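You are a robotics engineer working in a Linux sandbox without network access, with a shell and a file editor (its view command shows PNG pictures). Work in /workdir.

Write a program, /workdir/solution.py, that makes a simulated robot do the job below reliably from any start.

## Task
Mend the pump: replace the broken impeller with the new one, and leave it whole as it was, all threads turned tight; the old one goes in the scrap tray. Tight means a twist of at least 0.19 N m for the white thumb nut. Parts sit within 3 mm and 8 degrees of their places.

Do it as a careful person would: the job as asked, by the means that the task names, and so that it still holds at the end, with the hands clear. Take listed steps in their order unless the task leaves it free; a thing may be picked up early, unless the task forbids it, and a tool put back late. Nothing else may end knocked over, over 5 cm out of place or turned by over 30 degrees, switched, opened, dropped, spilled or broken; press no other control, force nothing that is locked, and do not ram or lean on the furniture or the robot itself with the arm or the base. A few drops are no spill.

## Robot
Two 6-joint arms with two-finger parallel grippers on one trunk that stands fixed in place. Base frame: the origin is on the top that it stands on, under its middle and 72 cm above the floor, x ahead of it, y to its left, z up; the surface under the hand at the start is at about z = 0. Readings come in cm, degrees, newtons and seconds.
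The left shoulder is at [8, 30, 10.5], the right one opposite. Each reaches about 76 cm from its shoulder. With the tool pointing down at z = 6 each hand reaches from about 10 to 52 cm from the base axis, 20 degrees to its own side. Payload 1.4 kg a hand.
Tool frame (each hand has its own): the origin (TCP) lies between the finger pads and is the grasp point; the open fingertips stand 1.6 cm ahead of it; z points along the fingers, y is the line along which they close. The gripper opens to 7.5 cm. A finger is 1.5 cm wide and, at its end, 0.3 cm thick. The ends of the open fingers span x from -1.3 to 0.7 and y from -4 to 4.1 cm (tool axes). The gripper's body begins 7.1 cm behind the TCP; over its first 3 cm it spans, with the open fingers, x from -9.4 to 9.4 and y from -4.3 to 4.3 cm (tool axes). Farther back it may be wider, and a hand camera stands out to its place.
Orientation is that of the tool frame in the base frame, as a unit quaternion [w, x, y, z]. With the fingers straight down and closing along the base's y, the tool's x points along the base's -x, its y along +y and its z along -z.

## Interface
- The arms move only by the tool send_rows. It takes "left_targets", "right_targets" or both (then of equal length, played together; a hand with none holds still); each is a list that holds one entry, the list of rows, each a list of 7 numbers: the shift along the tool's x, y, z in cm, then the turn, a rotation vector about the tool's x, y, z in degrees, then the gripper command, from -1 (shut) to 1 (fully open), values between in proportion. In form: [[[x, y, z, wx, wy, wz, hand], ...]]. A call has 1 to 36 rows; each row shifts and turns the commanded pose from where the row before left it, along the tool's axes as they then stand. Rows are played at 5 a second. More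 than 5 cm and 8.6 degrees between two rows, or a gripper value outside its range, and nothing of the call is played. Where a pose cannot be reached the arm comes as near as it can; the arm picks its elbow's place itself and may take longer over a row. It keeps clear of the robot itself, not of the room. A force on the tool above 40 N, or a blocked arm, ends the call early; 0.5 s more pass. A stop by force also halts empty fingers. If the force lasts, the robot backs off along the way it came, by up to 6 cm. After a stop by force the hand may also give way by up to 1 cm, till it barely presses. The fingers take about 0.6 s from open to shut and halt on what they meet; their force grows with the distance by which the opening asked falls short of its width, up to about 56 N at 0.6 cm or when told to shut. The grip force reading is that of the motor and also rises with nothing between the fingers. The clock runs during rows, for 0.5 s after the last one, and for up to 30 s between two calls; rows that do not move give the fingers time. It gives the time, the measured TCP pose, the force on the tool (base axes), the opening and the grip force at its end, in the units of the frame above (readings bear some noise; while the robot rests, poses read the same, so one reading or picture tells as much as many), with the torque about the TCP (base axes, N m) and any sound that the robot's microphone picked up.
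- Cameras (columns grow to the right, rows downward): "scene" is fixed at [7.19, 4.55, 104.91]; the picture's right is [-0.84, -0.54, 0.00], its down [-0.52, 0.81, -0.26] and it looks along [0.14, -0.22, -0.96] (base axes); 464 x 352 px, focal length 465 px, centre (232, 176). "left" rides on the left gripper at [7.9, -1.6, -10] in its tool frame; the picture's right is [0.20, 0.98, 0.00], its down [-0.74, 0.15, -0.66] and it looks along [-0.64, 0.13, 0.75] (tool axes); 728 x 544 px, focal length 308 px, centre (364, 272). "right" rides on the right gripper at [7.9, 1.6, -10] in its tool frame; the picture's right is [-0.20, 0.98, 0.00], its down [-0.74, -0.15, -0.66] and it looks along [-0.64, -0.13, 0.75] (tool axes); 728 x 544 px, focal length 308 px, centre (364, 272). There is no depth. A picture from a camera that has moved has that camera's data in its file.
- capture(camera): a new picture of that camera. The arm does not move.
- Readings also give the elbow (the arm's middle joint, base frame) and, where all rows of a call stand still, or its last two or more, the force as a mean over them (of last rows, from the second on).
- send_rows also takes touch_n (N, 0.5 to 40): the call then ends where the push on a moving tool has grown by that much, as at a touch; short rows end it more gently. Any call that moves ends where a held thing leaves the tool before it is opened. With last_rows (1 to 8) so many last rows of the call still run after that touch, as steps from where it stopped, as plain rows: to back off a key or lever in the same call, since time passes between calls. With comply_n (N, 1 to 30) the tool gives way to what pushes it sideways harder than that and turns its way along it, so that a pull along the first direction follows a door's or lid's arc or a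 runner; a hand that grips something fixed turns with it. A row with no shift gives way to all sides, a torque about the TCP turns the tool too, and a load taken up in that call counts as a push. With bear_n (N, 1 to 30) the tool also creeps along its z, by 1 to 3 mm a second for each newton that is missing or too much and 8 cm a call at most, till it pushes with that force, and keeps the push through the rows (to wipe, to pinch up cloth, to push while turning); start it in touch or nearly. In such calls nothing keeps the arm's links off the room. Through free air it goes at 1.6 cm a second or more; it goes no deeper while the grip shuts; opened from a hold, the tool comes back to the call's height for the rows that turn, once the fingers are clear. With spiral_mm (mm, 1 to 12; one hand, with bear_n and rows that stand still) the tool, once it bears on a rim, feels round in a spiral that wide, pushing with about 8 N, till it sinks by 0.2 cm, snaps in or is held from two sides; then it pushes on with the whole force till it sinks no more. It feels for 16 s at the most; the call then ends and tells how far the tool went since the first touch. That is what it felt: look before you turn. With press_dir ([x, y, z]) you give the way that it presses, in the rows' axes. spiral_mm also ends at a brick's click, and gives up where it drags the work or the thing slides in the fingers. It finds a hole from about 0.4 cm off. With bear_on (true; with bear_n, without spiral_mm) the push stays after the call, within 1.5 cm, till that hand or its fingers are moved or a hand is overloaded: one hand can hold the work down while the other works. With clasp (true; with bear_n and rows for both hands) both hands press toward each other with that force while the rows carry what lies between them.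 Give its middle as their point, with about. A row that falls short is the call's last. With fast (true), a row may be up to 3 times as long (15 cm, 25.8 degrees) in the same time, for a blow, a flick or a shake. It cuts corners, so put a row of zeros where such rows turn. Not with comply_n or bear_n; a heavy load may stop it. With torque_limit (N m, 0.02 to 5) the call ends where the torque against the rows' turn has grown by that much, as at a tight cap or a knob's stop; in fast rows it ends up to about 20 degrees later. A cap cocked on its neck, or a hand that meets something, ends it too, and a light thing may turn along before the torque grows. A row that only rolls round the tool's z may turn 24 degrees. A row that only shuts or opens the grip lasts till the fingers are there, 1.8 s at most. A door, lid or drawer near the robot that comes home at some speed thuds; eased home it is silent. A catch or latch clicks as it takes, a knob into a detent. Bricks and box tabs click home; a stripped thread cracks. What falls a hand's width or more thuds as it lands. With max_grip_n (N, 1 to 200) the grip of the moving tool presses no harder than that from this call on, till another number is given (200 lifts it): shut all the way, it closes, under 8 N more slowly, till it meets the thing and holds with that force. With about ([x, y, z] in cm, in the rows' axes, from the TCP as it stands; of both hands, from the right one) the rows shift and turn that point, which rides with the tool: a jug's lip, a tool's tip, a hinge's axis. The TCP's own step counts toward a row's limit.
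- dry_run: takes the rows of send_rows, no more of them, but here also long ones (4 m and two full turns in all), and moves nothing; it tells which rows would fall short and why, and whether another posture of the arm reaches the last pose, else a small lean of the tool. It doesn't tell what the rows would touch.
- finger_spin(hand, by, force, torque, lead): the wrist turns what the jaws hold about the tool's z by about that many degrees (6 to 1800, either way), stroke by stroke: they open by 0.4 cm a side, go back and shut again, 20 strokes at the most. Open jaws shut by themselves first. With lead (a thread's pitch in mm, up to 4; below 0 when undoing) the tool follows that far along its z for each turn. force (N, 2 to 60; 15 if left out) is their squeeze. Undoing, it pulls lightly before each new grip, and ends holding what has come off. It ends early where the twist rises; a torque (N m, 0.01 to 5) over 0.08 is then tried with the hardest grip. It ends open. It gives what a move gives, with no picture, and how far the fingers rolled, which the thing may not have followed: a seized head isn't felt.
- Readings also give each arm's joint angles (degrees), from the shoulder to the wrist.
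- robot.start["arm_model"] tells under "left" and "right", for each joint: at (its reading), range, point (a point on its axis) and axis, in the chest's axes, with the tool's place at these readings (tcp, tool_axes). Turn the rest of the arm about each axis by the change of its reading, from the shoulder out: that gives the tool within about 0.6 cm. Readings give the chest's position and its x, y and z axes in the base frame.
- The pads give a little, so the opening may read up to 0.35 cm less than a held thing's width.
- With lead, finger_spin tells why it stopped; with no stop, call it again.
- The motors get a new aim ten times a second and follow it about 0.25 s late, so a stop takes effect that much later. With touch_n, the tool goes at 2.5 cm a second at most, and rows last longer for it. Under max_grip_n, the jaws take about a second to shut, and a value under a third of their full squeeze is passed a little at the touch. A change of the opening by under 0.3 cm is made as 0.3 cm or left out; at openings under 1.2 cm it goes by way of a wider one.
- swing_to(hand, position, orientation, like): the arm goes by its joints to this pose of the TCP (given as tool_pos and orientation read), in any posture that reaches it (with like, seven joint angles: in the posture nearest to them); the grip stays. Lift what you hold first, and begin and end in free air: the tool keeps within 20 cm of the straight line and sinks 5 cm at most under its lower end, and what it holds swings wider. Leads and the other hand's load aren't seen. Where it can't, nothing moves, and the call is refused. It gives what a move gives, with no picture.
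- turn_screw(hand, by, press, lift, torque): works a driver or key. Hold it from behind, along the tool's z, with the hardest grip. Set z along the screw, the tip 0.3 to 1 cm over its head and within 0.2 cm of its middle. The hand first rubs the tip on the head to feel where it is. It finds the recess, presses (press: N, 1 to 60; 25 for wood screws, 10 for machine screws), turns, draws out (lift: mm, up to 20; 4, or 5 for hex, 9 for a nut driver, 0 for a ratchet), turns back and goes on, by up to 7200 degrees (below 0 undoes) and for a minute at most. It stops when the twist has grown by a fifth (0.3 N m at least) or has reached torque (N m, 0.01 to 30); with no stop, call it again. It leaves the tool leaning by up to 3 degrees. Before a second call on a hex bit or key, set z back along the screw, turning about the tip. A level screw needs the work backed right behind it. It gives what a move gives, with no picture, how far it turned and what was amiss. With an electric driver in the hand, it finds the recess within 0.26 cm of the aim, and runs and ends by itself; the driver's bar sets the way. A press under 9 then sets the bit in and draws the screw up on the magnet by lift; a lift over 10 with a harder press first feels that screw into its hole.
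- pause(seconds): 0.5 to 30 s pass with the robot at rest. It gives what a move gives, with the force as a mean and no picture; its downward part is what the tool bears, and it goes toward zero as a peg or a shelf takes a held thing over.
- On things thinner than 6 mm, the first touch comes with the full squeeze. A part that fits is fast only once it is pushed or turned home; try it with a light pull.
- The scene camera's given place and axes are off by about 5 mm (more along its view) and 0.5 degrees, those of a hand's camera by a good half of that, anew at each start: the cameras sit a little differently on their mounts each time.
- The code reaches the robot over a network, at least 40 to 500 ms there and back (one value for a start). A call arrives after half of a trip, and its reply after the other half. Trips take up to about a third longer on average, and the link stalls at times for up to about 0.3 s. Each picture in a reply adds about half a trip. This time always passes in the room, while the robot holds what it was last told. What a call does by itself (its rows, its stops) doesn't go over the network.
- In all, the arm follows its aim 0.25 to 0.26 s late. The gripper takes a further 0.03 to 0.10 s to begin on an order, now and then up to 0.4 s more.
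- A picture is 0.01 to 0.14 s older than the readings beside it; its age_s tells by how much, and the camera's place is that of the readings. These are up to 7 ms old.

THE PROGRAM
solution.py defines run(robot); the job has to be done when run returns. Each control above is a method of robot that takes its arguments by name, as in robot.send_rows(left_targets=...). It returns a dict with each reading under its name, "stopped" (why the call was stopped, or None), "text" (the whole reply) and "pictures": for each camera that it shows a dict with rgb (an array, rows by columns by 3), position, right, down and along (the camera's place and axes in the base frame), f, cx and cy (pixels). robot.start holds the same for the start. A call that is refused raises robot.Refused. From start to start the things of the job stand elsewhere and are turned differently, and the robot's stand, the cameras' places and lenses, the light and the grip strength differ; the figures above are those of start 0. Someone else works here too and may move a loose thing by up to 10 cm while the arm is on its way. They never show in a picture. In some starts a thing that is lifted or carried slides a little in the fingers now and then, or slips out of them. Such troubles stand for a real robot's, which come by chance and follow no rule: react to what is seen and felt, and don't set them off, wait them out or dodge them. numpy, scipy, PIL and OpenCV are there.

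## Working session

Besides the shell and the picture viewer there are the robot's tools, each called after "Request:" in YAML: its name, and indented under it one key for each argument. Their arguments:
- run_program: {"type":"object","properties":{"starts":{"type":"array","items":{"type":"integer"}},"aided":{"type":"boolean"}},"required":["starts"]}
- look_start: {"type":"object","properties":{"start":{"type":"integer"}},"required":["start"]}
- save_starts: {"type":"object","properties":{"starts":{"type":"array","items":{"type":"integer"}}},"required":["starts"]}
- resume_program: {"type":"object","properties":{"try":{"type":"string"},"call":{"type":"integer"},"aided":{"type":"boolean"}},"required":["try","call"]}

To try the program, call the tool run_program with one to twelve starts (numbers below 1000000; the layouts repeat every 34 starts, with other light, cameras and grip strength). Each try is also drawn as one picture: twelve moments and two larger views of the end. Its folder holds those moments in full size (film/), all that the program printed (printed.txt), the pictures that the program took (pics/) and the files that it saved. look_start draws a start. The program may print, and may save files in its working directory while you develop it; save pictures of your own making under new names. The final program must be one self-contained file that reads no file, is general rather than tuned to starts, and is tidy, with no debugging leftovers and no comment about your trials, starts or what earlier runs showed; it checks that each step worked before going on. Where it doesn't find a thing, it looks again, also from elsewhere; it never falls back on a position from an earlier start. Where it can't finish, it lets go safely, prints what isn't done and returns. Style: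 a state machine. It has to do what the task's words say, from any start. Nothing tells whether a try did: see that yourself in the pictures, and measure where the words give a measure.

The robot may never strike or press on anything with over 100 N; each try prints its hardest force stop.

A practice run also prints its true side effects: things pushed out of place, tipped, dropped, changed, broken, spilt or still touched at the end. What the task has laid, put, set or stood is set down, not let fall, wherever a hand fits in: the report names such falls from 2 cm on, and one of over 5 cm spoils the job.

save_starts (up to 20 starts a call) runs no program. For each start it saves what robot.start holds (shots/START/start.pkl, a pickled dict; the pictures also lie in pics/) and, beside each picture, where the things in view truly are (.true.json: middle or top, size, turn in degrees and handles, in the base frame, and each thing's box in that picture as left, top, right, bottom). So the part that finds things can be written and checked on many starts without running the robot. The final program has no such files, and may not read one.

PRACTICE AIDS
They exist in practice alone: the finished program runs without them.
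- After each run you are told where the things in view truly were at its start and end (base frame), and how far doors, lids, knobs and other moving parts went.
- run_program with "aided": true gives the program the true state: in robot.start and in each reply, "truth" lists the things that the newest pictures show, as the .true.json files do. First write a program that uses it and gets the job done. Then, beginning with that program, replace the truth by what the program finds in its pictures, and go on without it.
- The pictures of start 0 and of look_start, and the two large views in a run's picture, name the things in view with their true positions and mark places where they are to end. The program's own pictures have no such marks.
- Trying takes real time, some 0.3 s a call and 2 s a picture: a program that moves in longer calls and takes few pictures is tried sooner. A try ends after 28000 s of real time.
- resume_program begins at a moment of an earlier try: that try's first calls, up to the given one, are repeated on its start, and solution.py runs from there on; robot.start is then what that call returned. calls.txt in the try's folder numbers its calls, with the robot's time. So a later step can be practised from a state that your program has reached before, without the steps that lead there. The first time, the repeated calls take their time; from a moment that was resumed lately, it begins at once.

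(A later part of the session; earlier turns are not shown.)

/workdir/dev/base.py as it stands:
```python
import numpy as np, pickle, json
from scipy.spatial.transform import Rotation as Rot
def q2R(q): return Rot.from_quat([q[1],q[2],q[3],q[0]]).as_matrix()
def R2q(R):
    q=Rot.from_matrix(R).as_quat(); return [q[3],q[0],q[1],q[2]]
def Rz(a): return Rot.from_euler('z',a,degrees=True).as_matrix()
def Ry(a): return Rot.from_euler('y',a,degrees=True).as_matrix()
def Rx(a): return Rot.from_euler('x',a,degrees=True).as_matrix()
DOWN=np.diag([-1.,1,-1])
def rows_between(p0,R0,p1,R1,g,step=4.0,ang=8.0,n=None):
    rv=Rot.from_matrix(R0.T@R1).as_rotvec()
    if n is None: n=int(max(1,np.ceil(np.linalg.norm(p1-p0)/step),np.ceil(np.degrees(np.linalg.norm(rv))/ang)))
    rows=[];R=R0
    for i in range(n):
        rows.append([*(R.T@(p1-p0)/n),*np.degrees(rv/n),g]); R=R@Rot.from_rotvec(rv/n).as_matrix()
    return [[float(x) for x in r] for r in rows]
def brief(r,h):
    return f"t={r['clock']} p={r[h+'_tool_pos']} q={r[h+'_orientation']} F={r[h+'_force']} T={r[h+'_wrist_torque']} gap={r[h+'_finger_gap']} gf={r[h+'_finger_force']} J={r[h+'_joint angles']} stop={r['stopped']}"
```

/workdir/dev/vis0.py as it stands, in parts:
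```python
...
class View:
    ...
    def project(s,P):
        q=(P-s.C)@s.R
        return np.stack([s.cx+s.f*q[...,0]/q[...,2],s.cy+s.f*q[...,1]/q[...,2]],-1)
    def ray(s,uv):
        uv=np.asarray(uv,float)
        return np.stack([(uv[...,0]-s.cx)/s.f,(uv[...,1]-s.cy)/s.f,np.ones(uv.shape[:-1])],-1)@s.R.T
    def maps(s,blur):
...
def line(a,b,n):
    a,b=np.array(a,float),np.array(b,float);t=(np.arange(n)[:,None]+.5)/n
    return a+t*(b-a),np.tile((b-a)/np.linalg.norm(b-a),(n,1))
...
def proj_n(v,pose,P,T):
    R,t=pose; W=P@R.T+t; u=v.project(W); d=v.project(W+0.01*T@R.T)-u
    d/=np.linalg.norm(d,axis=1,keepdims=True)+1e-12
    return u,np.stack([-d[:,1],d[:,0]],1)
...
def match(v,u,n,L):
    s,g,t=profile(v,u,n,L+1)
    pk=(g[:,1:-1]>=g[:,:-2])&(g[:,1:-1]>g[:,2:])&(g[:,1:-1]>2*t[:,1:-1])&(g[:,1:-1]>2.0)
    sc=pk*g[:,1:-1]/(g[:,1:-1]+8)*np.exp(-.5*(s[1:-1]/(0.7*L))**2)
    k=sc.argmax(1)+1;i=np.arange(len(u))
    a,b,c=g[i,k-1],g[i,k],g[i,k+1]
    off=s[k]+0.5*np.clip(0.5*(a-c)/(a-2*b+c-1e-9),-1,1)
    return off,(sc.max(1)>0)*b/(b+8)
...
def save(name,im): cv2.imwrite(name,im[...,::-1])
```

View /workdir/pics/a.png

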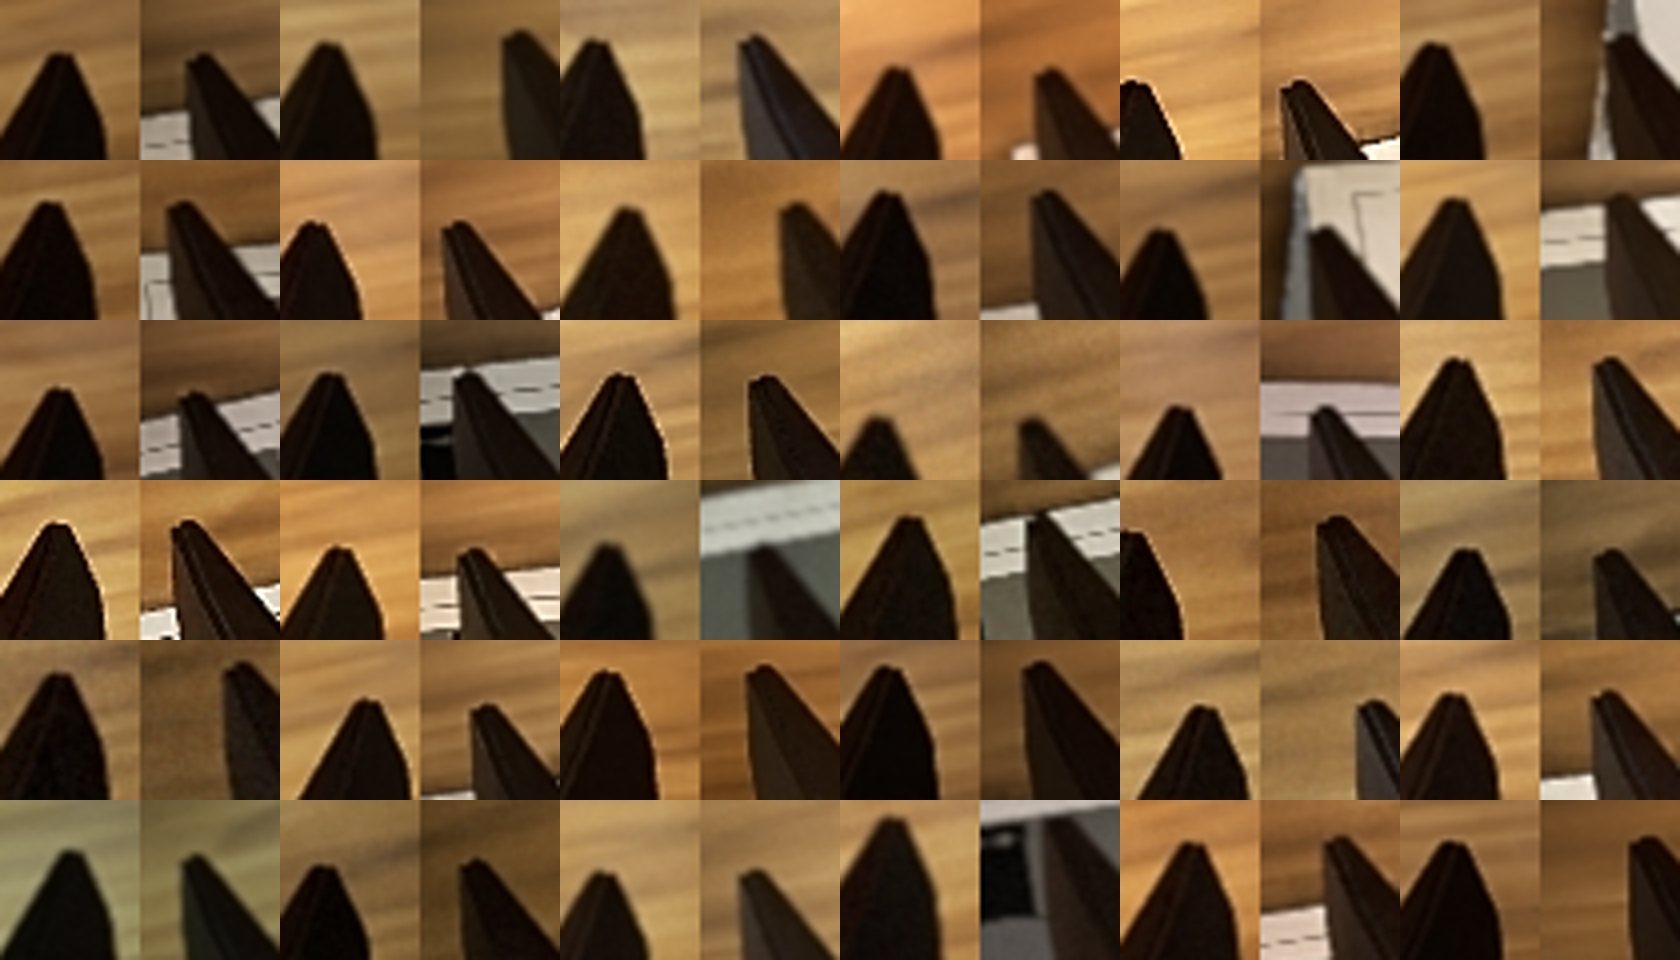

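```bash
cd /workdir/dev; cat > t3.py <<'EOF'
from vis0 import *
C0=np.array([7.88,1.625,-10.04]);R0=np.array([[-.2032,.9791,0],[-.7386,-.1535,-.6563],[-.6427,-.1330,.7545]]).T
def tv(p,h):
    rgb=p['rgb'] if h=='right' else p['rgb'][:,::-1]
    return View(dict(p,rgb=np.ascontiguousarray(rgb),position=C0,right=R0[:,0],down=R0[:,1],along=R0[:,2]))
V=[tv(pickle.load(open(f'/workdir/shots/{i}/start.pkl','rb'))['pictures'][h],h) for h in('right','left') for i in range(36)]
v=V[0]
def bp(uv,n,d):
    r=v.ray(uv);return v.C+r*((d-v.C@n)/(r@np.array(n)))
ny=np.array([0,1.,0]);nf=np.array([1,0,.25])
poly=[[bp(u,nf,.7) for u in[(183,358),(220,322),(245,298),(262,273),(277,245)]]+[bp(u,ny,-3.75) for u in[(283,244),(289,259),(292,290),(297,380)]],
[bp(u,ny,3.75) for u in[(478,380),(460,290),(449,235),(447,216)]]+[bp(u,nf,.7) for u in[(452,213),(470,238),(486,258),(520,283),(590,329)]]]
poly=np.array(poly)
def model(poly):
    cs=[line(p[i],p[i+1],max(2,int(np.linalg.norm(v.project(p[i])-v.project(p[i+1]))/4))) for p in poly for i in range(len(p)-1)]
    return np.concatenate([c[0] for c in cs]),np.concatenate([c[1] for c in cs])
def fit(v,P,T,t=None):
    I=np.eye(3)
    if t is None:
        u,n=proj_n(v,(I,np.zeros(3)),P,T);M=v.maps(3);b=np.round(np.arctan2(n[:,1],n[:,0])/(np.pi/12)).astype(int)%12
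        g=np.arange(-.6,.61,.06);ts=np.array([[a,b_,c] for a in g for b_ in g for c in g[::3]])@R0.T
        U=np.round(v.project(P[None]+ts[:,None])).astype(int)
        t=ts[M[b[None],U[...,1],U[...,0]].mean(1).argmax()]
    for L in(4,3,2):
        u,n=proj_n(v,(I,t),P,T);off,w=match(v,u,n,L);tgt=u+off[:,None]*n
        f=lambda x:((v.project(P+x)-tgt)*n).sum(1)*np.sqrt(w)
        t=least_squares(f,t,loss='cauchy',f_scale=.5).x
    u,n=proj_n(v,(I,t),P,T);off,w=match(v,u,n,4)
    return t,off,w,n
ts=[None]*len(V)
for rnd in range(5):
    P,T=model(poly);F=[fit(x,P,T,t if rnd>2 else None) for x,t in zip(V,ts)];ts=[f[0] for f in F]
    off=np.array([np.where(f[2]>0,f[1],np.nan) for f in F]);med=np.nanmedian(off,0);tm=np.mean(ts,0)
    u,n=proj_n(v,(np.eye(3),tm),P,T);tgt=u+med[:,None]*n
    U=v.project(poly+tm)
    def back(U):
        return np.array([[bp(u,*( (ny,(-3.75,3.75)[k]) if (i>4 if k==0 else i<4) else (nf,.7))) for i,u in enumerate(U[k])] for k in range(2)])
    cnt=[max(2,int(np.linalg.norm(v.project(p[i])-v.project(p[i+1]))/4)) for p in poly for i in range(len(p)-1)]
    def res(x):
        pl=back(U+x.reshape(U.shape));Q=np.concatenate([line(p[i],p[i+1],cnt[k*8+i])[0] for k,p in enumerate(pl) for i in range(8)])
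        return np.concatenate([((v.project(Q)-tgt)*n).sum(1),.1*x])
    s=least_squares(res,np.zeros(U.size),loss='cauchy',f_scale=1);poly=back(U+s.x.reshape(U.shape))
    print(np.round(tm,3),np.round(np.std(ts,0),3),np.nanmedian(np.abs(off)),np.abs(s.fun).max())
print(np.round(poly,2).tolist());print(np.round(v.project(poly),1).tolist())
print(np.round([np.nanmean(np.abs(o)<.8) for o in off],2))
print(np.round(np.mean(ts[:36],0),3),np.round(np.mean(ts[36:],0),3))
log=pickle.load(open('/workdir/runs/005_start3/log.pkl','rb'))
P,T=model(poly)
for r,q in log:
    p=q['pictures']['right'];w=View(p);R=q2R(r['right_orientation']);g=r['right_finger_gap']
    Pg=P.copy();Pg[:,1]-=np.sign(P[:,1])*(7.5-g)/2
    print(g,np.round(R.T@(w.C-r['right_tool_pos']),2),np.round(fit(tv(p,'right'),Pg,T)[0],3))
EOF
python3 t3.py
```

```text
[0.178 0.013 0.289] [0.264 0.193 0.322] 0.7322781591516989 3.604839133678347
[-0.003 -0.001 -0.003] [0.269 0.196 0.324] 0.2545446887822107 3.628107305096898/workdir/dev/t3.py:33: RuntimeWarning: All-NaN slice encountered
  off=np.array([np.where(f[2]>0,f[1],np.nan) for f in F]);med=np.nanmedian(off,0);tm=np.mean(ts,0)
Traceback (most recent call last):
  File "/workdir/dev/t3.py", line 42, in <module>
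    s=least_squares(res,np.zeros(U.size),loss='cauchy',f_scale=1);poly=back(U+s.x.reshape(U.shape))
ValueError: Residuals are not finite in the initial point.
```

```bash
cd /workdir/dev; sed -i 's/med=np.nanmedian(off,0)/med=np.nan_to_num(np.nanmedian(off,0))/' t3.py; python3 t3.py 2>&1 | grep -v -i warn
```

```text
  off=np.array([np.where(f[2]>0,f[1],np.nan) for f in F]);med=np.nan_to_num(np.nanmedian(off,0));tm=np.mean(ts,0)
[0.178 0.013 0.289] [0.264 0.193 0.322] 0.7322781591516989 3.604839133678347
[-0.003 -0.001 -0.003] [0.269 0.196 0.324] 0.2545446887822107 3.628107305096898
[ 0.001  0.    -0.004] [0.268 0.195 0.326] 0.21656653409523013 3.7447239762617786
[0. 0. 0.] [0.268 0.195 0.325] 0.2061328405268607 3.424493885098486
[-0.     0.     0.001] [0.268 0.195 0.325] 0.2052785819666264 5.143502017821467
[[[2.0, -4.32, -5.22], [1.62, -4.19, -3.67], [1.16, -4.05, -1.86], [0.77, -4.18, -0.27], [-0.04, -4.48, 2.96], [1.52, -3.75, 1.55], [-0.46, -3.75, 1.43], [-1.41, -3.75, 0.44], [-3.64, -3.75, -2.62]], [[-3.42, 3.75, -3.62], [-1.73, 3.75, -0.18], [-0.39, 3.75, 1.36], [0.54, 3.75, 1.34], [-0.04, 4.15, 2.96], [0.74, 4.25, -0.17], [1.18, 4.29, -1.9], [1.64, 4.65, -3.75], [2.16, 5.05, -5.84]]]
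[[[189.4, 350.0], [221.3, 314.5], [248.5, 284.1], [260.6, 265.0], [277.7, 237.2], [273.0, 223.9], [288.7, 260.2], [292.1, 288.7], [297.7, 372.0]], [[477.7, 370.8], [456.8, 278.4], [448.5, 233.0], [448.1, 215.3], [449.8, 206.5], [469.7, 229.0], [484.9, 247.2], [519.5, 272.2], [581.7, 317.1]]]
[0.92 0.86 0.89 0.9  0.69 0.88 0.82 0.77 0.88 0.89 0.88 0.88 0.87 0.79
 0.89 0.62 0.72 0.9  0.88 0.76 0.84 0.92 0.79 0.88 0.73 0.84 0.9  0.87
 0.79 0.89 0.94 0.68 0.78 0.67 0.9  0.68 0.85 0.84 0.88 0.92 0.86 0.92
 0.94 0.6  0.75 0.75 0.73 0.78 0.81 0.84 0.92 0.69 0.72 0.82 0.89 0.84
 0.86 0.84 0.74 0.92 0.92 0.89 0.82 0.93 0.9  0.87 0.69 0.68 0.88 0.74
 0.82 0.9 ]
[-0.058 -0.03   0.032] [ 0.058  0.031 -0.03 ]
7.49 [  7.82   1.78 -10.11] [-0.178 -0.028 -0.087]
7.49 [  7.8    1.85 -10.04] [-0.179 -0.029 -0.083]
7.49 [  7.78   1.7  -10.08] [-0.175 -0.029 -0.094]
7.49 [  7.79   1.45 -10.06] [-0.179 -0.028 -0.089]
7.49 [  7.79   1.48 -10.16] [-0.179 -0.029 -0.082]
7.49 [  7.86   1.38 -10.04] [-0.176 -0.03  -0.073]
7.49 [  7.82   1.58 -10.08] [-0.177 -0.031 -0.071]
7.49 [  7.94   1.45 -10.05] [-0.173 -0.027 -0.067]
7.49 [  7.85   1.62 -10.05] [-0.173 -0.027 -0.062]
3.69 [  7.83   1.63 -10.07] [ 0.136  0.017 -0.111]
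2.51 [  7.83   1.59 -10.04] [ 0.245  0.021 -0.031]
1.48 [  7.79   1.6  -10.06] [-0.525 -0.087  1.61 ]
0.0 [  7.82   1.58 -10.04] [ 0.426 -0.342 -1.206]
7.49 [ 7.58  1.7  -9.76] [-0.183 -0.034 -0.066]
7.49 [ 7.52  1.67 -9.74] [-0.189 -0.033 -0.042]
7.49 [ 7.52  1.65 -9.69] [-0.207 -0.04  -0.009]
7.49 [  8.05   1.52 -10.32] [-0.174 -0.032 -0.077]
```

```bash
cd /workdir; cat dev/base.py > solution.py; cat >> solution.py <<'EOF'
def run(robot):
    s=robot.start
    h='right'
    st={'r':s}; log=[]
    T=[t for t in s['truth'] if t['name']=='drain pump body'][0]
    c=np.array([*T['centre'][:2],0])
    def send(rows,tag='',**k):
        r=robot.send_rows(**{h+'_targets':[rows]},**k); st['r']=r
        print(tag,brief(r,h)); return r
    def cap(tag):
        r=robot.pause(seconds=1.0); st['r']=r; q=robot.capture(camera=h); log.append((tag,r,q)); print('  cap',tag,brief(r,h))
    def go(p,R,g=1):
        r=st['r']; p0=np.array(r[h+'_tool_pos']);R0=q2R(r[h+'_orientation'])
        return send(rows_between(p0,R0,np.array(p,float),R,g),'want %s'%np.round(p,2))
    go([30,-30,14],DOWN)
    go([30,-48,12],Rz(-30)@DOWN)
    for g in (1,.6,.2,-.1,-.33,-.55,-.75,-1):
        send([[0,0,0,0,0,0,g]]*3); cap('gap')
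    go([30,-30,14],DOWN)
    go(c+[0,0,15],DOWN); cap('x')
    for i in range(6): send([[.1,0,0,0,0,0,1]],'x+.1')
    for i in range(6): send([[-.1,0,0,0,0,0,1]],'x-.1')
    for i in range(4): send([[0,.1,0,0,0,0,1]],'y+.1')
    for i in range(4): send([[0,0,-.1,0,0,0,1]],'z-.1')
    for i in range(4): send([[0,0,.1,0,0,0,1]],'z+.1')
    cap('x')
    for i in range(3):
        send([[0,0,0,0,0,20,1]]*2); cap('roll')
    for i in range(5):
        send([[0,0,0,0,0,-20,1]]*2); cap('roll')
    pickle.dump(log,open('log.pkl','wb'))
EOF
```

```text
(no output)
```

Request:
run_program:
  starts: [3]
  aided: true

```text
start 3: the program ran to its end; ended at 80 s after 80 calls; force stops 0; side effects: none; picture: runs/006_start3/film.png
truly, at the start (base frame, cm): drain pump body middle [26.7, -6.6, 5.2], turned -101.0 degrees; new impeller middle [23.9, 23.7, 1.9], turned -91.0 degrees; grey pump cover middle [27.8, -6.8, 10.0], turned -101.0 degrees; orange shaft cap middle [26.7, -6.6, 10.3], turned -101.0 degrees; white thumb nut middle [32.0, -7.6, 9.2], turned -101.0 degrees; white thumb nut middle [24.9, -1.5, 9.2], turned -101.0 degrees; white thumb nut middle [23.2, -10.7, 9.2], turned -101.0 degrees; scrap tray top [22.9, -29.5, 0.4], turned -77.0 degrees; blue spares tray middle [23.9, 23.7, 0.6], turned -91.0 degrees; scrap tray middle [22.9, -29.5, 1.3], turned -77.0 degrees; pump leaflet middle [58.4, -3.6, 13.3], turned -92.0 degrees
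truly, at the end (base frame, cm): drain pump body middle [26.7, -6.6, 5.2], turned -101.0 degrees; new impeller middle [23.9, 23.7, 1.9], turned -91.0 degrees; grey pump cover middle [27.8, -6.8, 10.0], turned -101.0 degrees; orange shaft cap middle [26.7, -6.6, 10.3], turned -101.0 degrees; white thumb nut middle [32.0, -7.6, 9.2], turned -101.0 degrees; white thumb nut middle [24.9, -1.5, 9.2], turned -101.0 degrees; white thumb nut middle [23.2, -10.7, 9.2], turned -101.0 degrees; scrap tray top [22.9, -29.5, 0.4], turned -77.0 degrees; blue spares tray middle [23.9, 23.7, 0.6], turned -91.0 degrees; scrap tray middle [22.9, -29.5, 1.3], turned -77.0 degrees; pump leaflet middle [58.4, -3.6, 13.3], turned -92.0 degrees
96] q=[-0.004, 0.593, 0.805, -0.007] F=[3.4, 1.7, 1.4] T=[0.01, 0.04, 0.03] gap=7.49 gf=0.0 J=[42.0, 4.8, 0.0, 93.9, 82.0, 89.7, 114.8] stop=None
  cap roll t=62.4 p=[26.41, -6.19, 14.93] q=[-0.003, 0.61, 0.793, -0.004] F=[3.0, 1.7, 1.1] T=[-0.02, 0.02, 0.05] gap=7.49 gf=0.1 J=[42.1, 4.8, 0.0, 94.1, 81.7, 89.7, 117.2] stop=None
 t=63.5 p=[26.48, -6.26, 14.93] q=[-0.003, 0.611, 0.792, -0.004] F=[0.0, 0.2, -1.6] T=[-0.02, 0.0, 0.04] gap=7.49 gf=0.2 J=[41.9, 4.8, 0.0, 94.1, 81.7, 89.7, 117.2] stop=None
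  cap roll t=65.2 p=[26.61, -6.22, 15.05] q=[-0.003, 0.612, 0.791, -0.003] F=[-1.7, -2.5, -1.9] T=[-0.05, -0.01, 0.02] gap=7.49 gf=0.0 J=[41.8, 4.9, 0.0, 93.8, 81.8, 89.7, 117.2] stop=None
 t=66.5 p=[26.72, -6.02, 15.0] q=[-0.002, 0.327, 0.945, 0.002] F=[-3.1, -1.8, -1.7] T=[0.02, -0.04, -0.03] gap=7.49 gf=0.1 J=[41.2, 11.1, 0.0, 86.8, 82.0, 89.7, 79.4] stop=None
  cap roll t=68.1 p=[26.63, -6.14, 15.0] q=[-0.003, 0.312, 0.95, 0.001] F=[-2.6, -2.3, -2.2] T=[0.08, -0.02, -0.03] gap=7.49 gf=0.2 J=[41.2, 11.2, 0.0, 86.7, 82.2, 89.7, 77.6] stop=None
 t=69.4 p=[26.71, -5.87, 15.04] q=[0.0, -0.004, 1.0, 0.003] F=[-1.6, -2.8, -2.2] T=[0.05, 0.01, -0.03] gap=7.49 gf=0.0 J=[43.8, 17.1, 0.0, 79.1, 83.6, 89.7, 43.4] stop=None
  cap roll t=71.0 p=[26.65, -6.13, 15.06] q=[-0.001, -0.03, 1.0, 0.002] F=[-2.9, -2.8, -1.7] T=[0.02, 0.0, -0.09] gap=7.49 gf=0.1 J=[43.8, 17.1, 0.0, 79.1, 83.8, 89.7, 40.4] stop=None
 t=72.3 p=[26.4, -6.06, 15.03] q=[0.001, -0.347, 0.938, 0.003] F=[-2.8, -2.5, -2.2] T=[0.0, -0.05, 0.01] gap=7.49 gf=0.0 J=[48.3, 19.3, 0.0, 76.1, 84.3, 89.7, 7.7] stop=None
  cap roll t=74.0 p=[26.54, -6.21, 15.03] q=[0.001, -0.372, 0.928, 0.003] F=[-2.6, -1.4, -1.1] T=[0.03, -0.01, -0.04] gap=7.49 gf=0.0 J=[48.4, 19.3, 0.0, 76.0, 84.3, 89.7, 4.8] stop=None
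 t=75.2 p=[26.3, -6.28, 14.93] q=[-0.006, -0.646, 0.763, 0.001] F=[1.9, 2.3, 1.7] T=[0.02, 0.01, -0.04] gap=7.49 gf=0.1 J=[53.1, 18.4, 0.0, 77.8, 84.5, 89.8, -27.5] stop=None
  cap roll t=76.8 p=[26.51, -6.33, 14.9] q=[-0.005, -0.666, 0.746, 0.001] F=[2.1, 1.8, 1.4] T=[-0.03, -0.01, -0.05] gap=7.49 gf=0.0 J=[53.1, 18.3, 0.0, 77.9, 84.4, 89.8, -30.6] stop=None
 t=78.1 p=[26.26, -6.59, 15.0] q=[0.008, 0.867, -0.499, -0.002] F=[1.8, 2.6, 0.4] T=[-0.03, 0.01, -0.04] gap=7.49 gf=0.0 J=[56.3, 13.0, 0.0, 84.4, 83.5, 89.8, -63.9] stop=None
  cap roll t=79.7 p=[26.55, -6.44, 14.97] q=[0.007, 0.881, -0.472, -0.002] F=[1.4, 1.8, 0.5] T=[-0.04, 0.01, -0.07] gap=7.49 gf=0.0 J=[56.2, 13.0, 0.0, 84.5, 83.3, 89.8, -67.4] stop=None
```

```bash
cd /workdir; D=$(ls -d runs/*/ | tail -1); echo $D; cut -c1-200 $D/printed.txt | sed 's/T=\[[^]]*\]//; s/stop=None//' | tail -n +19
```

```text
runs/006_start3/
want [ 30 -30  14] t=30.7 p=[30.41, -30.21, 13.65] q=[0.001, -0.01, 1.0, 0.001] F=[2.3, 0.1, 0.9]  gap=7.49 gf=0.0 J=[-0.3, 3.4, 0.0, 98.5, 78.0, 89.9, -1.4] 
want [26.7 -6.6 15. ] t=32.6 p=[26.9, -6.58, 14.99] q=[0.003, -0.008, 1.0, 0.005] F=[-2.5, -1.6, -2.2]  gap=7.49 gf=0.1 J=[42.7, 15.9, 0.0, 80.7, 82.8, 89.8, 41.9] 
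  cap x t=34.2 p=[26.75, -6.61, 15.02] q=[-0.002, 0.001, 1.0, 0.002] F=[-2.1, -2.0, -1.8]  gap=7.49 gf=0.1 J=[42.8, 16.1, 0.0, 80.5, 83.4, 89.8, 42.9] 
x+.1 t=35.2 p=[26.64, -6.54, 15.04] q=[-0.002, 0.001, 1.0, 0.002] F=[0.8, 1.0, 1.3]  gap=7.49 gf=0.1 J=[43.0, 16.0, 0.0, 80.5, 83.5, 89.8, 43.1] 
x+.1 t=36.1 p=[26.55, -6.44, 15.02] q=[-0.002, 0.001, 1.0, 0.002] F=[1.6, 0.9, 1.3]  gap=7.49 gf=0.1 J=[43.2, 16.0, 0.0, 80.5, 83.5, 89.8, 43.3] 
x+.1 t=36.9 p=[26.33, -6.49, 14.98] q=[-0.004, 0.001, 1.0, 0.0] F=[2.1, 1.5, 0.1]  gap=7.49 gf=0.0 J=[43.4, 15.8, 0.0, 81.0, 83.5, 89.8, 43.5] 
x+.1 t=37.8 p=[26.19, -6.5, 14.93] q=[-0.004, 0.001, 1.0, -0.001] F=[3.6, 2.7, 3.0]  gap=7.49 gf=0.0 J=[43.6, 15.7, 0.0, 81.3, 83.5, 89.8, 43.7] 
x+.1 t=38.6 p=[26.05, -6.52, 14.95] q=[-0.004, 0.001, 1.0, -0.001] F=[3.1, 2.9, 1.6]  gap=7.49 gf=0.1 J=[43.7, 15.5, 0.0, 81.5, 83.5, 89.8, 43.8] 
x+.1 t=39.5 p=[25.81, -6.4, 14.9] q=[-0.005, 0.001, 1.0, -0.002] F=[3.4, 2.1, 0.1]  gap=7.49 gf=0.0 J=[44.1, 15.3, 0.0, 81.8, 83.4, 89.7, 44.2] 
x-.1 t=40.3 p=[25.84, -6.39, 14.94] q=[-0.005, 0.001, 1.0, -0.002] F=[-0.3, -0.8, -1.4]  gap=7.49 gf=0.0 J=[44.1, 15.3, 0.0, 81.7, 83.5, 89.8, 44.2] 
x-.1 t=41.1 p=[25.96, -6.41, 15.0] q=[-0.003, 0.003, 1.0, 0.0] F=[-2.3, -1.6, -2.0]  gap=7.49 gf=0.0 J=[43.9, 15.4, 0.0, 81.5, 83.5, 89.8, 44.2] 
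x-.1 t=42.0 p=[26.05, -6.42, 15.1] q=[-0.003, 0.004, 1.0, 0.001] F=[-2.4, -1.6, -2.5]  gap=7.49 gf=0.2 J=[43.8, 15.4, 0.0, 81.2, 83.5, 89.8, 44.2] 
x-.1 t=42.8 p=[26.15, -6.41, 15.09] q=[-0.002, 0.004, 1.0, 0.001] F=[-2.1, -1.3, -1.1]  gap=7.49 gf=0.0 J=[43.7, 15.4, 0.0, 81.2, 83.5, 89.8, 44.2] 
x-.1 t=43.6 p=[26.16, -6.41, 15.09] q=[-0.002, 0.004, 1.0, 0.001] F=[-1.7, -1.4, -0.9]  gap=7.49 gf=0.0 J=[43.7, 15.4, 0.0, 81.2, 83.5, 89.8, 44.2] 
x-.1 t=44.6 p=[26.42, -6.35, 15.12] q=[-0.001, 0.006, 1.0, 0.002] F=[-4.1, -2.3, -2.5]  gap=7.49 gf=0.0 J=[43.4, 15.8, 0.0, 80.5, 83.6, 89.8, 44.1] 
y+.1 t=45.5 p=[26.44, -6.31, 15.07] q=[-0.002, 0.006, 1.0, 0.002] F=[-3.2, -2.5, -1.3]  gap=7.49 gf=0.0 J=[43.4, 16.0, 0.0, 80.4, 83.6, 89.8, 44.1] 
y+.1 t=46.4 p=[26.54, -6.26, 15.11] q=[-0.001, 0.006, 1.0, 0.002] F=[-2.7, -3.3, -1.9]  gap=7.49 gf=0.0 J=[43.5, 16.2, 0.0, 80.2, 83.6, 89.8, 44.1] 
y+.1 t=47.2 p=[26.45, -6.2, 15.05] q=[-0.002, 0.005, 1.0, 0.001] F=[-2.9, -2.6, -1.4]  gap=7.49 gf=0.1 J=[43.6, 16.3, 0.0, 80.1, 83.6, 89.8, 44.1] 
y+.1 t=48.1 p=[26.42, -6.02, 15.08] q=[-0.002, 0.003, 1.0, 0.002] F=[-2.3, -3.3, -2.0]  gap=7.49 gf=0.0 J=[43.9, 16.5, 0.0, 79.8, 83.7, 89.8, 44.2] 
z-.1 t=49.0 p=[26.42, -6.02, 15.08] q=[-0.002, 0.003, 1.0, 0.002] F=[-2.4, -2.7, -2.6]  gap=7.49 gf=0.0 J=[43.9, 16.5, 0.0, 79.8, 83.7, 89.8, 44.2] 
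z-.1 t=49.9 p=[26.43, -5.98, 15.21] q=[-0.001, 0.003, 1.0, 0.002] F=[-2.5, -3.0, -1.8]  gap=7.49 gf=0.1 J=[43.9, 16.6, 0.0, 79.4, 84.0, 89.8, 44.2] 
z-.1 t=50.7 p=[26.49, -5.99, 15.35] q=[-0.001, 0.003, 1.0, 0.002] F=[-1.9, -1.3, -1.1]  gap=7.49 gf=0.0 J=[43.8, 16.6, 0.0, 79.1, 84.3, 89.8, 44.2] 
z-.1 t=51.6 p=[26.47, -5.93, 15.5] q=[-0.001, 0.003, 1.0, 0.002] F=[-1.6, -2.8, -2.3]  gap=7.49 gf=0.1 J=[43.9, 16.7, 0.0, 78.5, 84.7, 89.8, 44.2] 
z+.1 t=52.4 p=[26.43, -6.08, 15.43] q=[-0.003, 0.003, 1.0, 0.0] F=[0.5, 1.0, 1.9]  gap=7.49 gf=0.0 J=[43.8, 16.7, 0.0, 78.8, 84.8, 89.8, 44.2] 
z+.1 t=53.3 p=[26.36, -6.12, 15.34] q=[-0.004, 0.003, 1.0, -0.001] F=[1.1, 1.2, 1.5]  gap=7.49 gf=0.0 J=[43.9, 16.7, 0.0, 79.0, 84.7, 89.8, 44.2] 
z+.1 t=54.1 p=[26.38, -6.07, 15.25] q=[-0.003, 0.003, 1.0, -0.001] F=[-0.4, 0.9, 1.5]  gap=7.49 gf=0.2 J=[43.8, 16.7, 0.0, 79.2, 84.5, 89.8, 44.2] 
z+.1 t=55.0 p=[26.34, -6.15, 15.06] q=[-0.004, 0.003, 1.0, -0.002] F=[0.7, 1.8, 1.9]  gap=7.49 gf=0.0 J=[43.8, 16.7, 0.0, 79.7, 84.2, 89.8, 44.2] 
  cap x t=56.6 p=[26.35, -6.14, 15.01] q=[-0.004, 0.003, 1.0, -0.002] F=[1.0, 1.6, 0.4]  gap=7.49 gf=0.1 J=[43.8, 16.7, 0.0, 79.8, 84.0, 89.8, 44.2] 
 t=57.9 p=[26.08, -6.32, 15.02] q=[-0.007, 0.316, 0.949, -0.006] F=[2.2, 2.1, 0.8]  gap=7.49 gf=0.0 J=[41.6, 10.7, 0.0, 87.2, 83.1, 89.7, 78.4] 
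  cap roll t=59.5 p=[26.32, -6.07, 14.99] q=[-0.005, 0.343, 0.939, -0.004] F=[2.6, 4.0, 1.9]  gap=7.49 gf=0.1 J=[41.5, 10.6, 0.0, 87.4, 82.7, 89.7, 81.7] 
 t=60.8 p=[26.2, -6.31, 14.96] q=[-0.004, 0.593, 0.805, -0.007] F=[3.4, 1.7, 1.4]  gap=7.49 gf=0.0 J=[42.0, 4.8, 0.0, 93.9, 82.0, 89.7, 114.8] 
  cap roll t=62.4 p=[26.41, -6.19, 14.93] q=[-0.003, 0.61, 0.793, -0.004] F=[3.0, 1.7, 1.1]  gap=7.49 gf=0.1 J=[42.1, 4.8, 0.0, 94.1, 81.7, 89.7, 117.2] 
 t=63.5 p=[26.48, -6.26, 14.93] q=[-0.003, 0.611, 0.792, -0.004] F=[0.0, 0.2, -1.6]  gap=7.49 gf=0.2 J=[41.9, 4.8, 0.0, 94.1, 81.7, 89.7, 117.2] 
  cap roll t=65.2 p=[26.61, -6.22, 15.05] q=[-0.003, 0.612, 0.791, -0.003] F=[-1.7, -2.5, -1.9]  gap=7.49 gf=0.0 J=[41.8, 4.9, 0.0, 93.8, 81.8, 89.7, 117.2] 
 t=66.5 p=[26.72, -6.02, 15.0] q=[-0.002, 0.327, 0.945, 0.002] F=[-3.1, -1.8, -1.7]  gap=7.49 gf=0.1 J=[41.2, 11.1, 0.0, 86.8, 82.0, 89.7, 79.4] 
  cap roll t=68.1 p=[26.63, -6.14, 15.0] q=[-0.003, 0.312, 0.95, 0.001] F=[-2.6, -2.3, -2.2]  gap=7.49 gf=0.2 J=[41.2, 11.2, 0.0, 86.7, 82.2, 89.7, 77.6] 
 t=69.4 p=[26.71, -5.87, 15.04] q=[0.0, -0.004, 1.0, 0.003] F=[-1.6, -2.8, -2.2]  gap=7.49 gf=0.0 J=[43.8, 17.1, 0.0, 79.1, 83.6, 89.7, 43.4] 
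  cap roll t=71.0 p=[26.65, -6.13, 15.06] q=[-0.001, -0.03, 1.0, 0.002] F=[-2.9, -2.8, -1.7]  gap=7.49 gf=0.1 J=[43.8, 17.1, 0.0, 79.1, 83.8, 89.7, 40.4] 
 t=72.3 p=[26.4, -6.06, 15.03] q=[0.001, -0.347, 0.938, 0.003] F=[-2.8, -2.5, -2.2]  gap=7.49 gf=0.0 J=[48.3, 19.3, 0.0, 76.1, 84.3, 89.7, 7.7] 
  cap roll t=74.0 p=[26.54, -6.21, 15.03] q=[0.001, -0.372, 0.928, 0.003] F=[-2.6, -1.4, -1.1]  gap=7.49 gf=0.0 J=[48.4, 19.3, 0.0, 76.0, 84.3, 89.7, 4.8] 
 t=75.2 p=[26.3, -6.28, 14.93] q=[-0.006, -0.646, 0.763, 0.001] F=[1.9, 2.3, 1.7]  gap=7.49 gf=0.1 J=[53.1, 18.4, 0.0, 77.8, 84.5, 89.8, -27.5] 
  cap roll t=76.8 p=[26.51, -6.33, 14.9] q=[-0.005, -0.666, 0.746, 0.001] F=[2.1, 1.8, 1.4]  gap=7.49 gf=0.0 J=[53.1, 18.3, 0.0, 77.9, 84.4, 89.8, -30.6] 
 t=78.1 p=[26.26, -6.59, 15.0] q=[0.008, 0.867, -0.499, -0.002] F=[1.8, 2.6, 0.4]  gap=7.49 gf=0.0 J=[56.3, 13.0, 0.0, 84.4, 83.5, 89.8, -63.9] 
  cap roll t=79.7 p=[26.55, -6.44, 14.97] q=[0.007, 0.881, -0.472, -0.002] F=[1.4, 1.8, 0.5]  gap=7.49 gf=0.0 J=[56.2, 13.0, 0.0, 84.5, 83.3, 89.8, -67.4] 
```

```bash
cd /workdir/dev; cat > t4.py <<'EOF'
from vis0 import *
np.set_printoptions(suppress=True,linewidth=200)
log=pickle.load(open('/workdir/runs/006_start3/log.pkl','rb'))
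A=[]
for tag,r,q in log:
    w=View(q['pictures']['right']);R=q2R(r['right_orientation']);A.append([*(R.T@(w.C-r['right_tool_pos'])),*(R.T@w.R).T.ravel()])
A=np.array(A);print(np.round(np.median(A,0),4),np.round(A.std(0),3))
m=np.median(A,0);C0=m[:3];R0=m[3:].reshape(3,3).T
def tv(p,h):
    rgb=p['rgb'] if h=='right' else p['rgb'][:,::-1]
    return View(dict(p,rgb=np.ascontiguousarray(rgb),position=C0,right=R0[:,0],down=R0[:,1],along=R0[:,2]))
G=[(tv(q['pictures']['right'],'right'),r['right_finger_gap']) for tag,r,q in log if tag=='gap']
# tips by silhouette
out=[]
for v,g in G[:-1]:
    gr=cv2.GaussianBlur(v.rgb[...,0].astype(np.float32),(0,0),.6); o=[]
    for s in(-1,1):
        u=v.project(np.array([0.2,s*(g/2+.1),1.6])); x0,y0=int(u[0])-9,int(u[1])-14
        c=cv2.resize(gr[y0:y0+28,x0:x0+18],None,fx=8,fy=8,interpolation=cv2.INTER_CUBIC); m=c<(c.min()+np.median(c[:16]))/2
        ys,xs=np.nonzero(m);k=ys<ys.min()+10;o.append([x0+(xs[k].mean()+.5)/8-.5,y0+(ys.min()+.5)/8-.5])
    out.append(o);print(g,np.round(o,1).tolist())
out=np.array(out);gs=np.array([g for v,g in G[:-1]]);v=G[0][0]
for k,s in enumerate((-1,1)):
    f=lambda x:(v.project(x+np.outer(gs/2*s,[0,1,0]))-out[:,k]).ravel()
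    r=least_squares(f,np.zeros(3));print(np.round(r.x,3),np.round(r.fun,1))
# visual hull slices
xs=np.arange(-7,2.5,.04);ys=np.arange(-.6,4,.04)
ims=[]
for s in(-1,1):
  row=[]
  for z in(1.3,.8,0,-1,-2,-3,-4):
    X,Y=np.meshgrid(xs,ys);acc=np.zeros_like(X)
    for v,g in G:
        u=v.project(np.stack([X,s*(Y+g/2),z+0*X],-1)).astype(np.float32)
        acc+=cv2.remap(v.rgb[...,0],u[...,0],u[...,1],cv2.INTER_LINEAR)<110
    im=np.repeat((acc/len(G))**6*200,3).reshape(*X.shape,3).astype(np.uint8);im[:,(np.abs(xs-np.round(xs))<.021),0]=255;im[(np.abs(ys-np.round(ys))<.021),:,0]=255;im[:,np.abs(xs)<.021,1]=255;im[np.abs(ys)<.021,:,1]=255
    row.append(im)
  ims.append(np.hstack(row))
save('/workdir/pics/a.png',np.vstack(ims))
EOF
python3 t4.py
```

```text
[  7.7984   1.664  -10.066   -0.2027   0.9792   0.0002  -0.7392  -0.153   -0.656   -0.6425  -0.1332   0.7547] [0.041 0.049 0.012 0.001 0.    0.001 0.001 0.001 0.001 0.001 0.001 0.001]
7.49 [[278.5, 246.6], [452.6, 216.6]]
6.0 [[294.4, 244.1], [434.6, 220.1]]
4.48 [[309.9, 241.1], [416.9, 223.1]]
3.38 [[321.7, 239.3], [404.3, 225.2]]
2.51 [[331.2, 237.4], [393.9, 227.1]]
1.71 [[339.9, 236.1], [384.6, 228.3]]
0.99 [[347.5, 234.7], [376.9, 229.4]]
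[ 0.351 -0.104  1.345] [ 0.1  0.1 -0.3 -0.1  0.2  0.1  0.1 -0.2 -0.   0.1 -0.2 -0.   0.1 -0. ]
[0.375 0.22  1.288] [-0.1  0.1  0.2 -0.3 -0.1 -0.2 -0.2 -0.1  0.1 -0.2  0.3  0.1 -0.2  0.4]
```

View /workdir/pics/a.png

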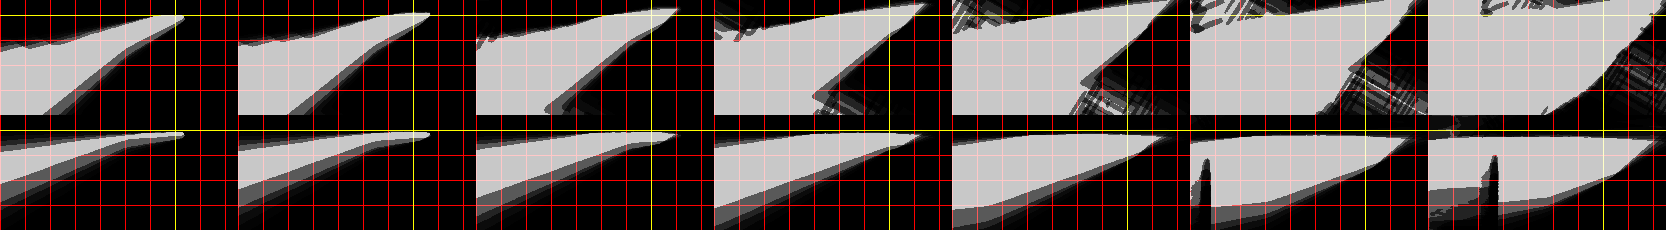

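```bash
cd /workdir/dev; cat > t5.py <<'EOF'
from vis0 import *
np.set_printoptions(suppress=True,linewidth=200)
log=pickle.load(open('/workdir/runs/006_start3/log.pkl','rb'))
C0=np.array([7.85,1.63,-10.05]);R0=np.array([[-.2029,.9792,0],[-.7390,-.1532,-.6561],[-.6425,-.1332,.7546]]).T
def tv(p,h):
    rgb=p['rgb'] if h=='right' else p['rgb'][:,::-1]
    return View(dict(p,rgb=np.ascontiguousarray(rgb),position=C0,right=R0[:,0],down=R0[:,1],along=R0[:,2]))
G=[(tv(q['pictures']['right'],'right'),r['right_finger_gap']) for tag,r,q in log if tag=='gap'][:-1]
v=G[0][0]
# edge segments in the first picture (px), with a first depth
segs=[(-1,(190,352),(247,289),10.5,12.7),(-1,(260,271),(275,249),13.3,13.9),(-1,(277,246.8),(280,246.4),14,14),(-1,(283,249),(287,258),14,14.3),(-1,(289.5,268),(297,375),14.3,13),
(1,(480,380),(452,243),12,13.3),(1,(449.7,232),(450,220),13.3,13),(1,(451.5,216.7),(454,216.5),13,13),(1,(457,220),(472,240),12.9,12.3),(1,(488,258),(585,327),11.8,9.5)]
S=np.array([[v.C+v.ray(a)*da,v.C+v.ray(b)*db] for s,a,b,da,db in segs]);side=np.array([s[0] for s in segs])
cnt=[max(3,int(np.hypot(a[0]-b[0],a[1]-b[1])/4)) for s,a,b,*_ in segs]
def model(S,g):
    cs=[line(*(S[i]+[0,side[i]*(g-7.5)/2,0]),cnt[i]) for i in range(len(S))]
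    return np.concatenate([c[0] for c in cs]),np.concatenate([c[1] for c in cs])
ids=np.repeat(np.arange(len(S)),cnt);I=(np.eye(3),np.zeros(3))
for L,ng in((5,1),(3,1),(4,2),(4,3),(4,5),(3,7),(2,7),(2,7)):
    D=[]
    for w_,g in G[:ng]:
        P,T=model(S,g);u,n=proj_n(w_,I,P,T);off,w=match(w_,u,n,L)
        if g<4.4: w=w*~np.isin(ids,(5,6))
        D.append((g,u+off[:,None]*n,n,w))
    def res(x):
        X=x.reshape(S.shape);S2=S+X
        return np.concatenate([((v.project(model(S2,g)[0])-t)*n).sum(1)*np.sqrt(w) for g,t,n,w in D]+[.3*x,.3*(v.project(S2)-v.project(S)).ravel()])
    s=least_squares(res,np.zeros(S.size),loss='cauchy',f_scale=.7);S=S+s.x.reshape(S.shape);print(np.percentile(np.abs(s.fun),[50,90]))
def fit(v,P,T):
    I=np.eye(3)
    u,n=proj_n(v,(I,np.zeros(3)),P,T);M=v.maps(3);b=np.round(np.arctan2(n[:,1],n[:,0])/(np.pi/12)).astype(int)%12
    g=np.arange(-.7,.71,.07);ts=np.array([[a,b_,c] for a in g for b_ in g for c in g[1::3]])@R0.T
    U=np.round(v.project(P[None]+ts[:,None])).astype(int)
    t=ts[M[b[None],U[...,1],U[...,0]].mean(1).argmax()]
    for L in(4,3,2):
        u,n=proj_n(v,(I,t),P,T);off,w=match(v,u,n,L);tgt=u+off[:,None]*n
        f=lambda x:((v.project(P+x)-tgt)*n).sum(1)*np.sqrt(w)
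        s=least_squares(f,t,loss='cauchy',f_scale=.5);t=s.x
    return [*t,np.mean((w>0)&(np.abs(s.fun)<.6))]
for w_,g in G: print(g,np.round(fit(w_,*model(S,g)),3))
V=[tv(pickle.load(open(f'/workdir/shots/{i}/start.pkl','rb'))['pictures'][h],h) for h in('right','left') for i in range(36)]
F=np.array([fit(x,*model(S,7.5)) for x in V]);print(F[:36].mean(0),F[36:].mean(0),F.std(0),np.abs(F).max(0),np.round(F[:,3],2),F[3])
print(np.round(S+F.mean(0)[:3],2).tolist())
EOF
python3 t5.py
```

```text
[0.04171521 0.34121653]
[0.01466314 0.24729224]
[0.04578694 0.30765139]
[0.05744415 0.29953472]
[0.08027224 0.28144635]
[0.0843673  0.27220572]
[0.08158678 0.27130331]
[0.08345634 0.27476161]
7.49 [0.    0.    0.    0.925]
6.0 [-0.    -0.    -0.     0.933]
4.48 [0.    0.    0.    0.925]
3.38 [0.    0.    0.    0.955]
2.51 [-0.    -0.    -0.     0.948]
1.71 [-0.404 -0.118  0.715  0.709]
0.99 [ 0.045  0.009 -0.059  0.687]
[0.14218495 0.00401667 0.11800705 0.88121891] [0.26280359 0.06321075 0.05990199 0.88308458] [0.28315378 0.20409975 0.32895035 0.06232494] [0.83496831 0.67818274 0.6901205  0.96268657] [0.96 0.88 0.96 0.95 0.95 0.94 0.81 0.92 0.96 0.89 0.93 0.93 0.96 0.75 0.93 0.9  0.82 0.94 0.74 0.88 0.9  0.85 0.74 0.91 0.8  0.91 0.92 0.93 0.85 0.93 0.96 0.66 0.89 0.84 0.77 0.88 0.85 0.88 0.84
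 0.93 0.93 0.91 0.87 0.84 0.91 0.8  0.87 0.91 0.84 0.87 0.93 0.85 0.74 0.9  0.92 0.87 0.87 0.91 0.9  0.93 0.88 0.88 0.88 0.95 0.96 0.81 0.87 0.96 0.9  0.81 0.91 0.93] [-0.          0.         -0.          0.94776119]
[[[0.69, -5.59, -4.08], [0.68, -4.44, -1.36]], [[0.6, -4.28, -0.19], [0.62, -3.99, 1.29]], [[0.46, -4.05, 1.7], [0.59, -3.78, 1.44]], [[0.41, -3.74, 1.49], [-0.11, -3.73, 1.45]], [[-0.6, -3.71, 1.3], [-4.04, -3.92, -2.33]], [[-4.76, 3.97, -3.11], [-0.72, 3.76, 1.37]], [[-0.3, 3.82, 1.65], [0.34, 3.83, 1.63]], [[0.59, 3.92, 1.42], [0.54, 4.06, 1.65]], [[0.54, 4.11, 1.21], [0.55, 4.37, -0.27]], [[0.57, 4.62, -1.42], [0.56, 6.04, -4.82]]]
```

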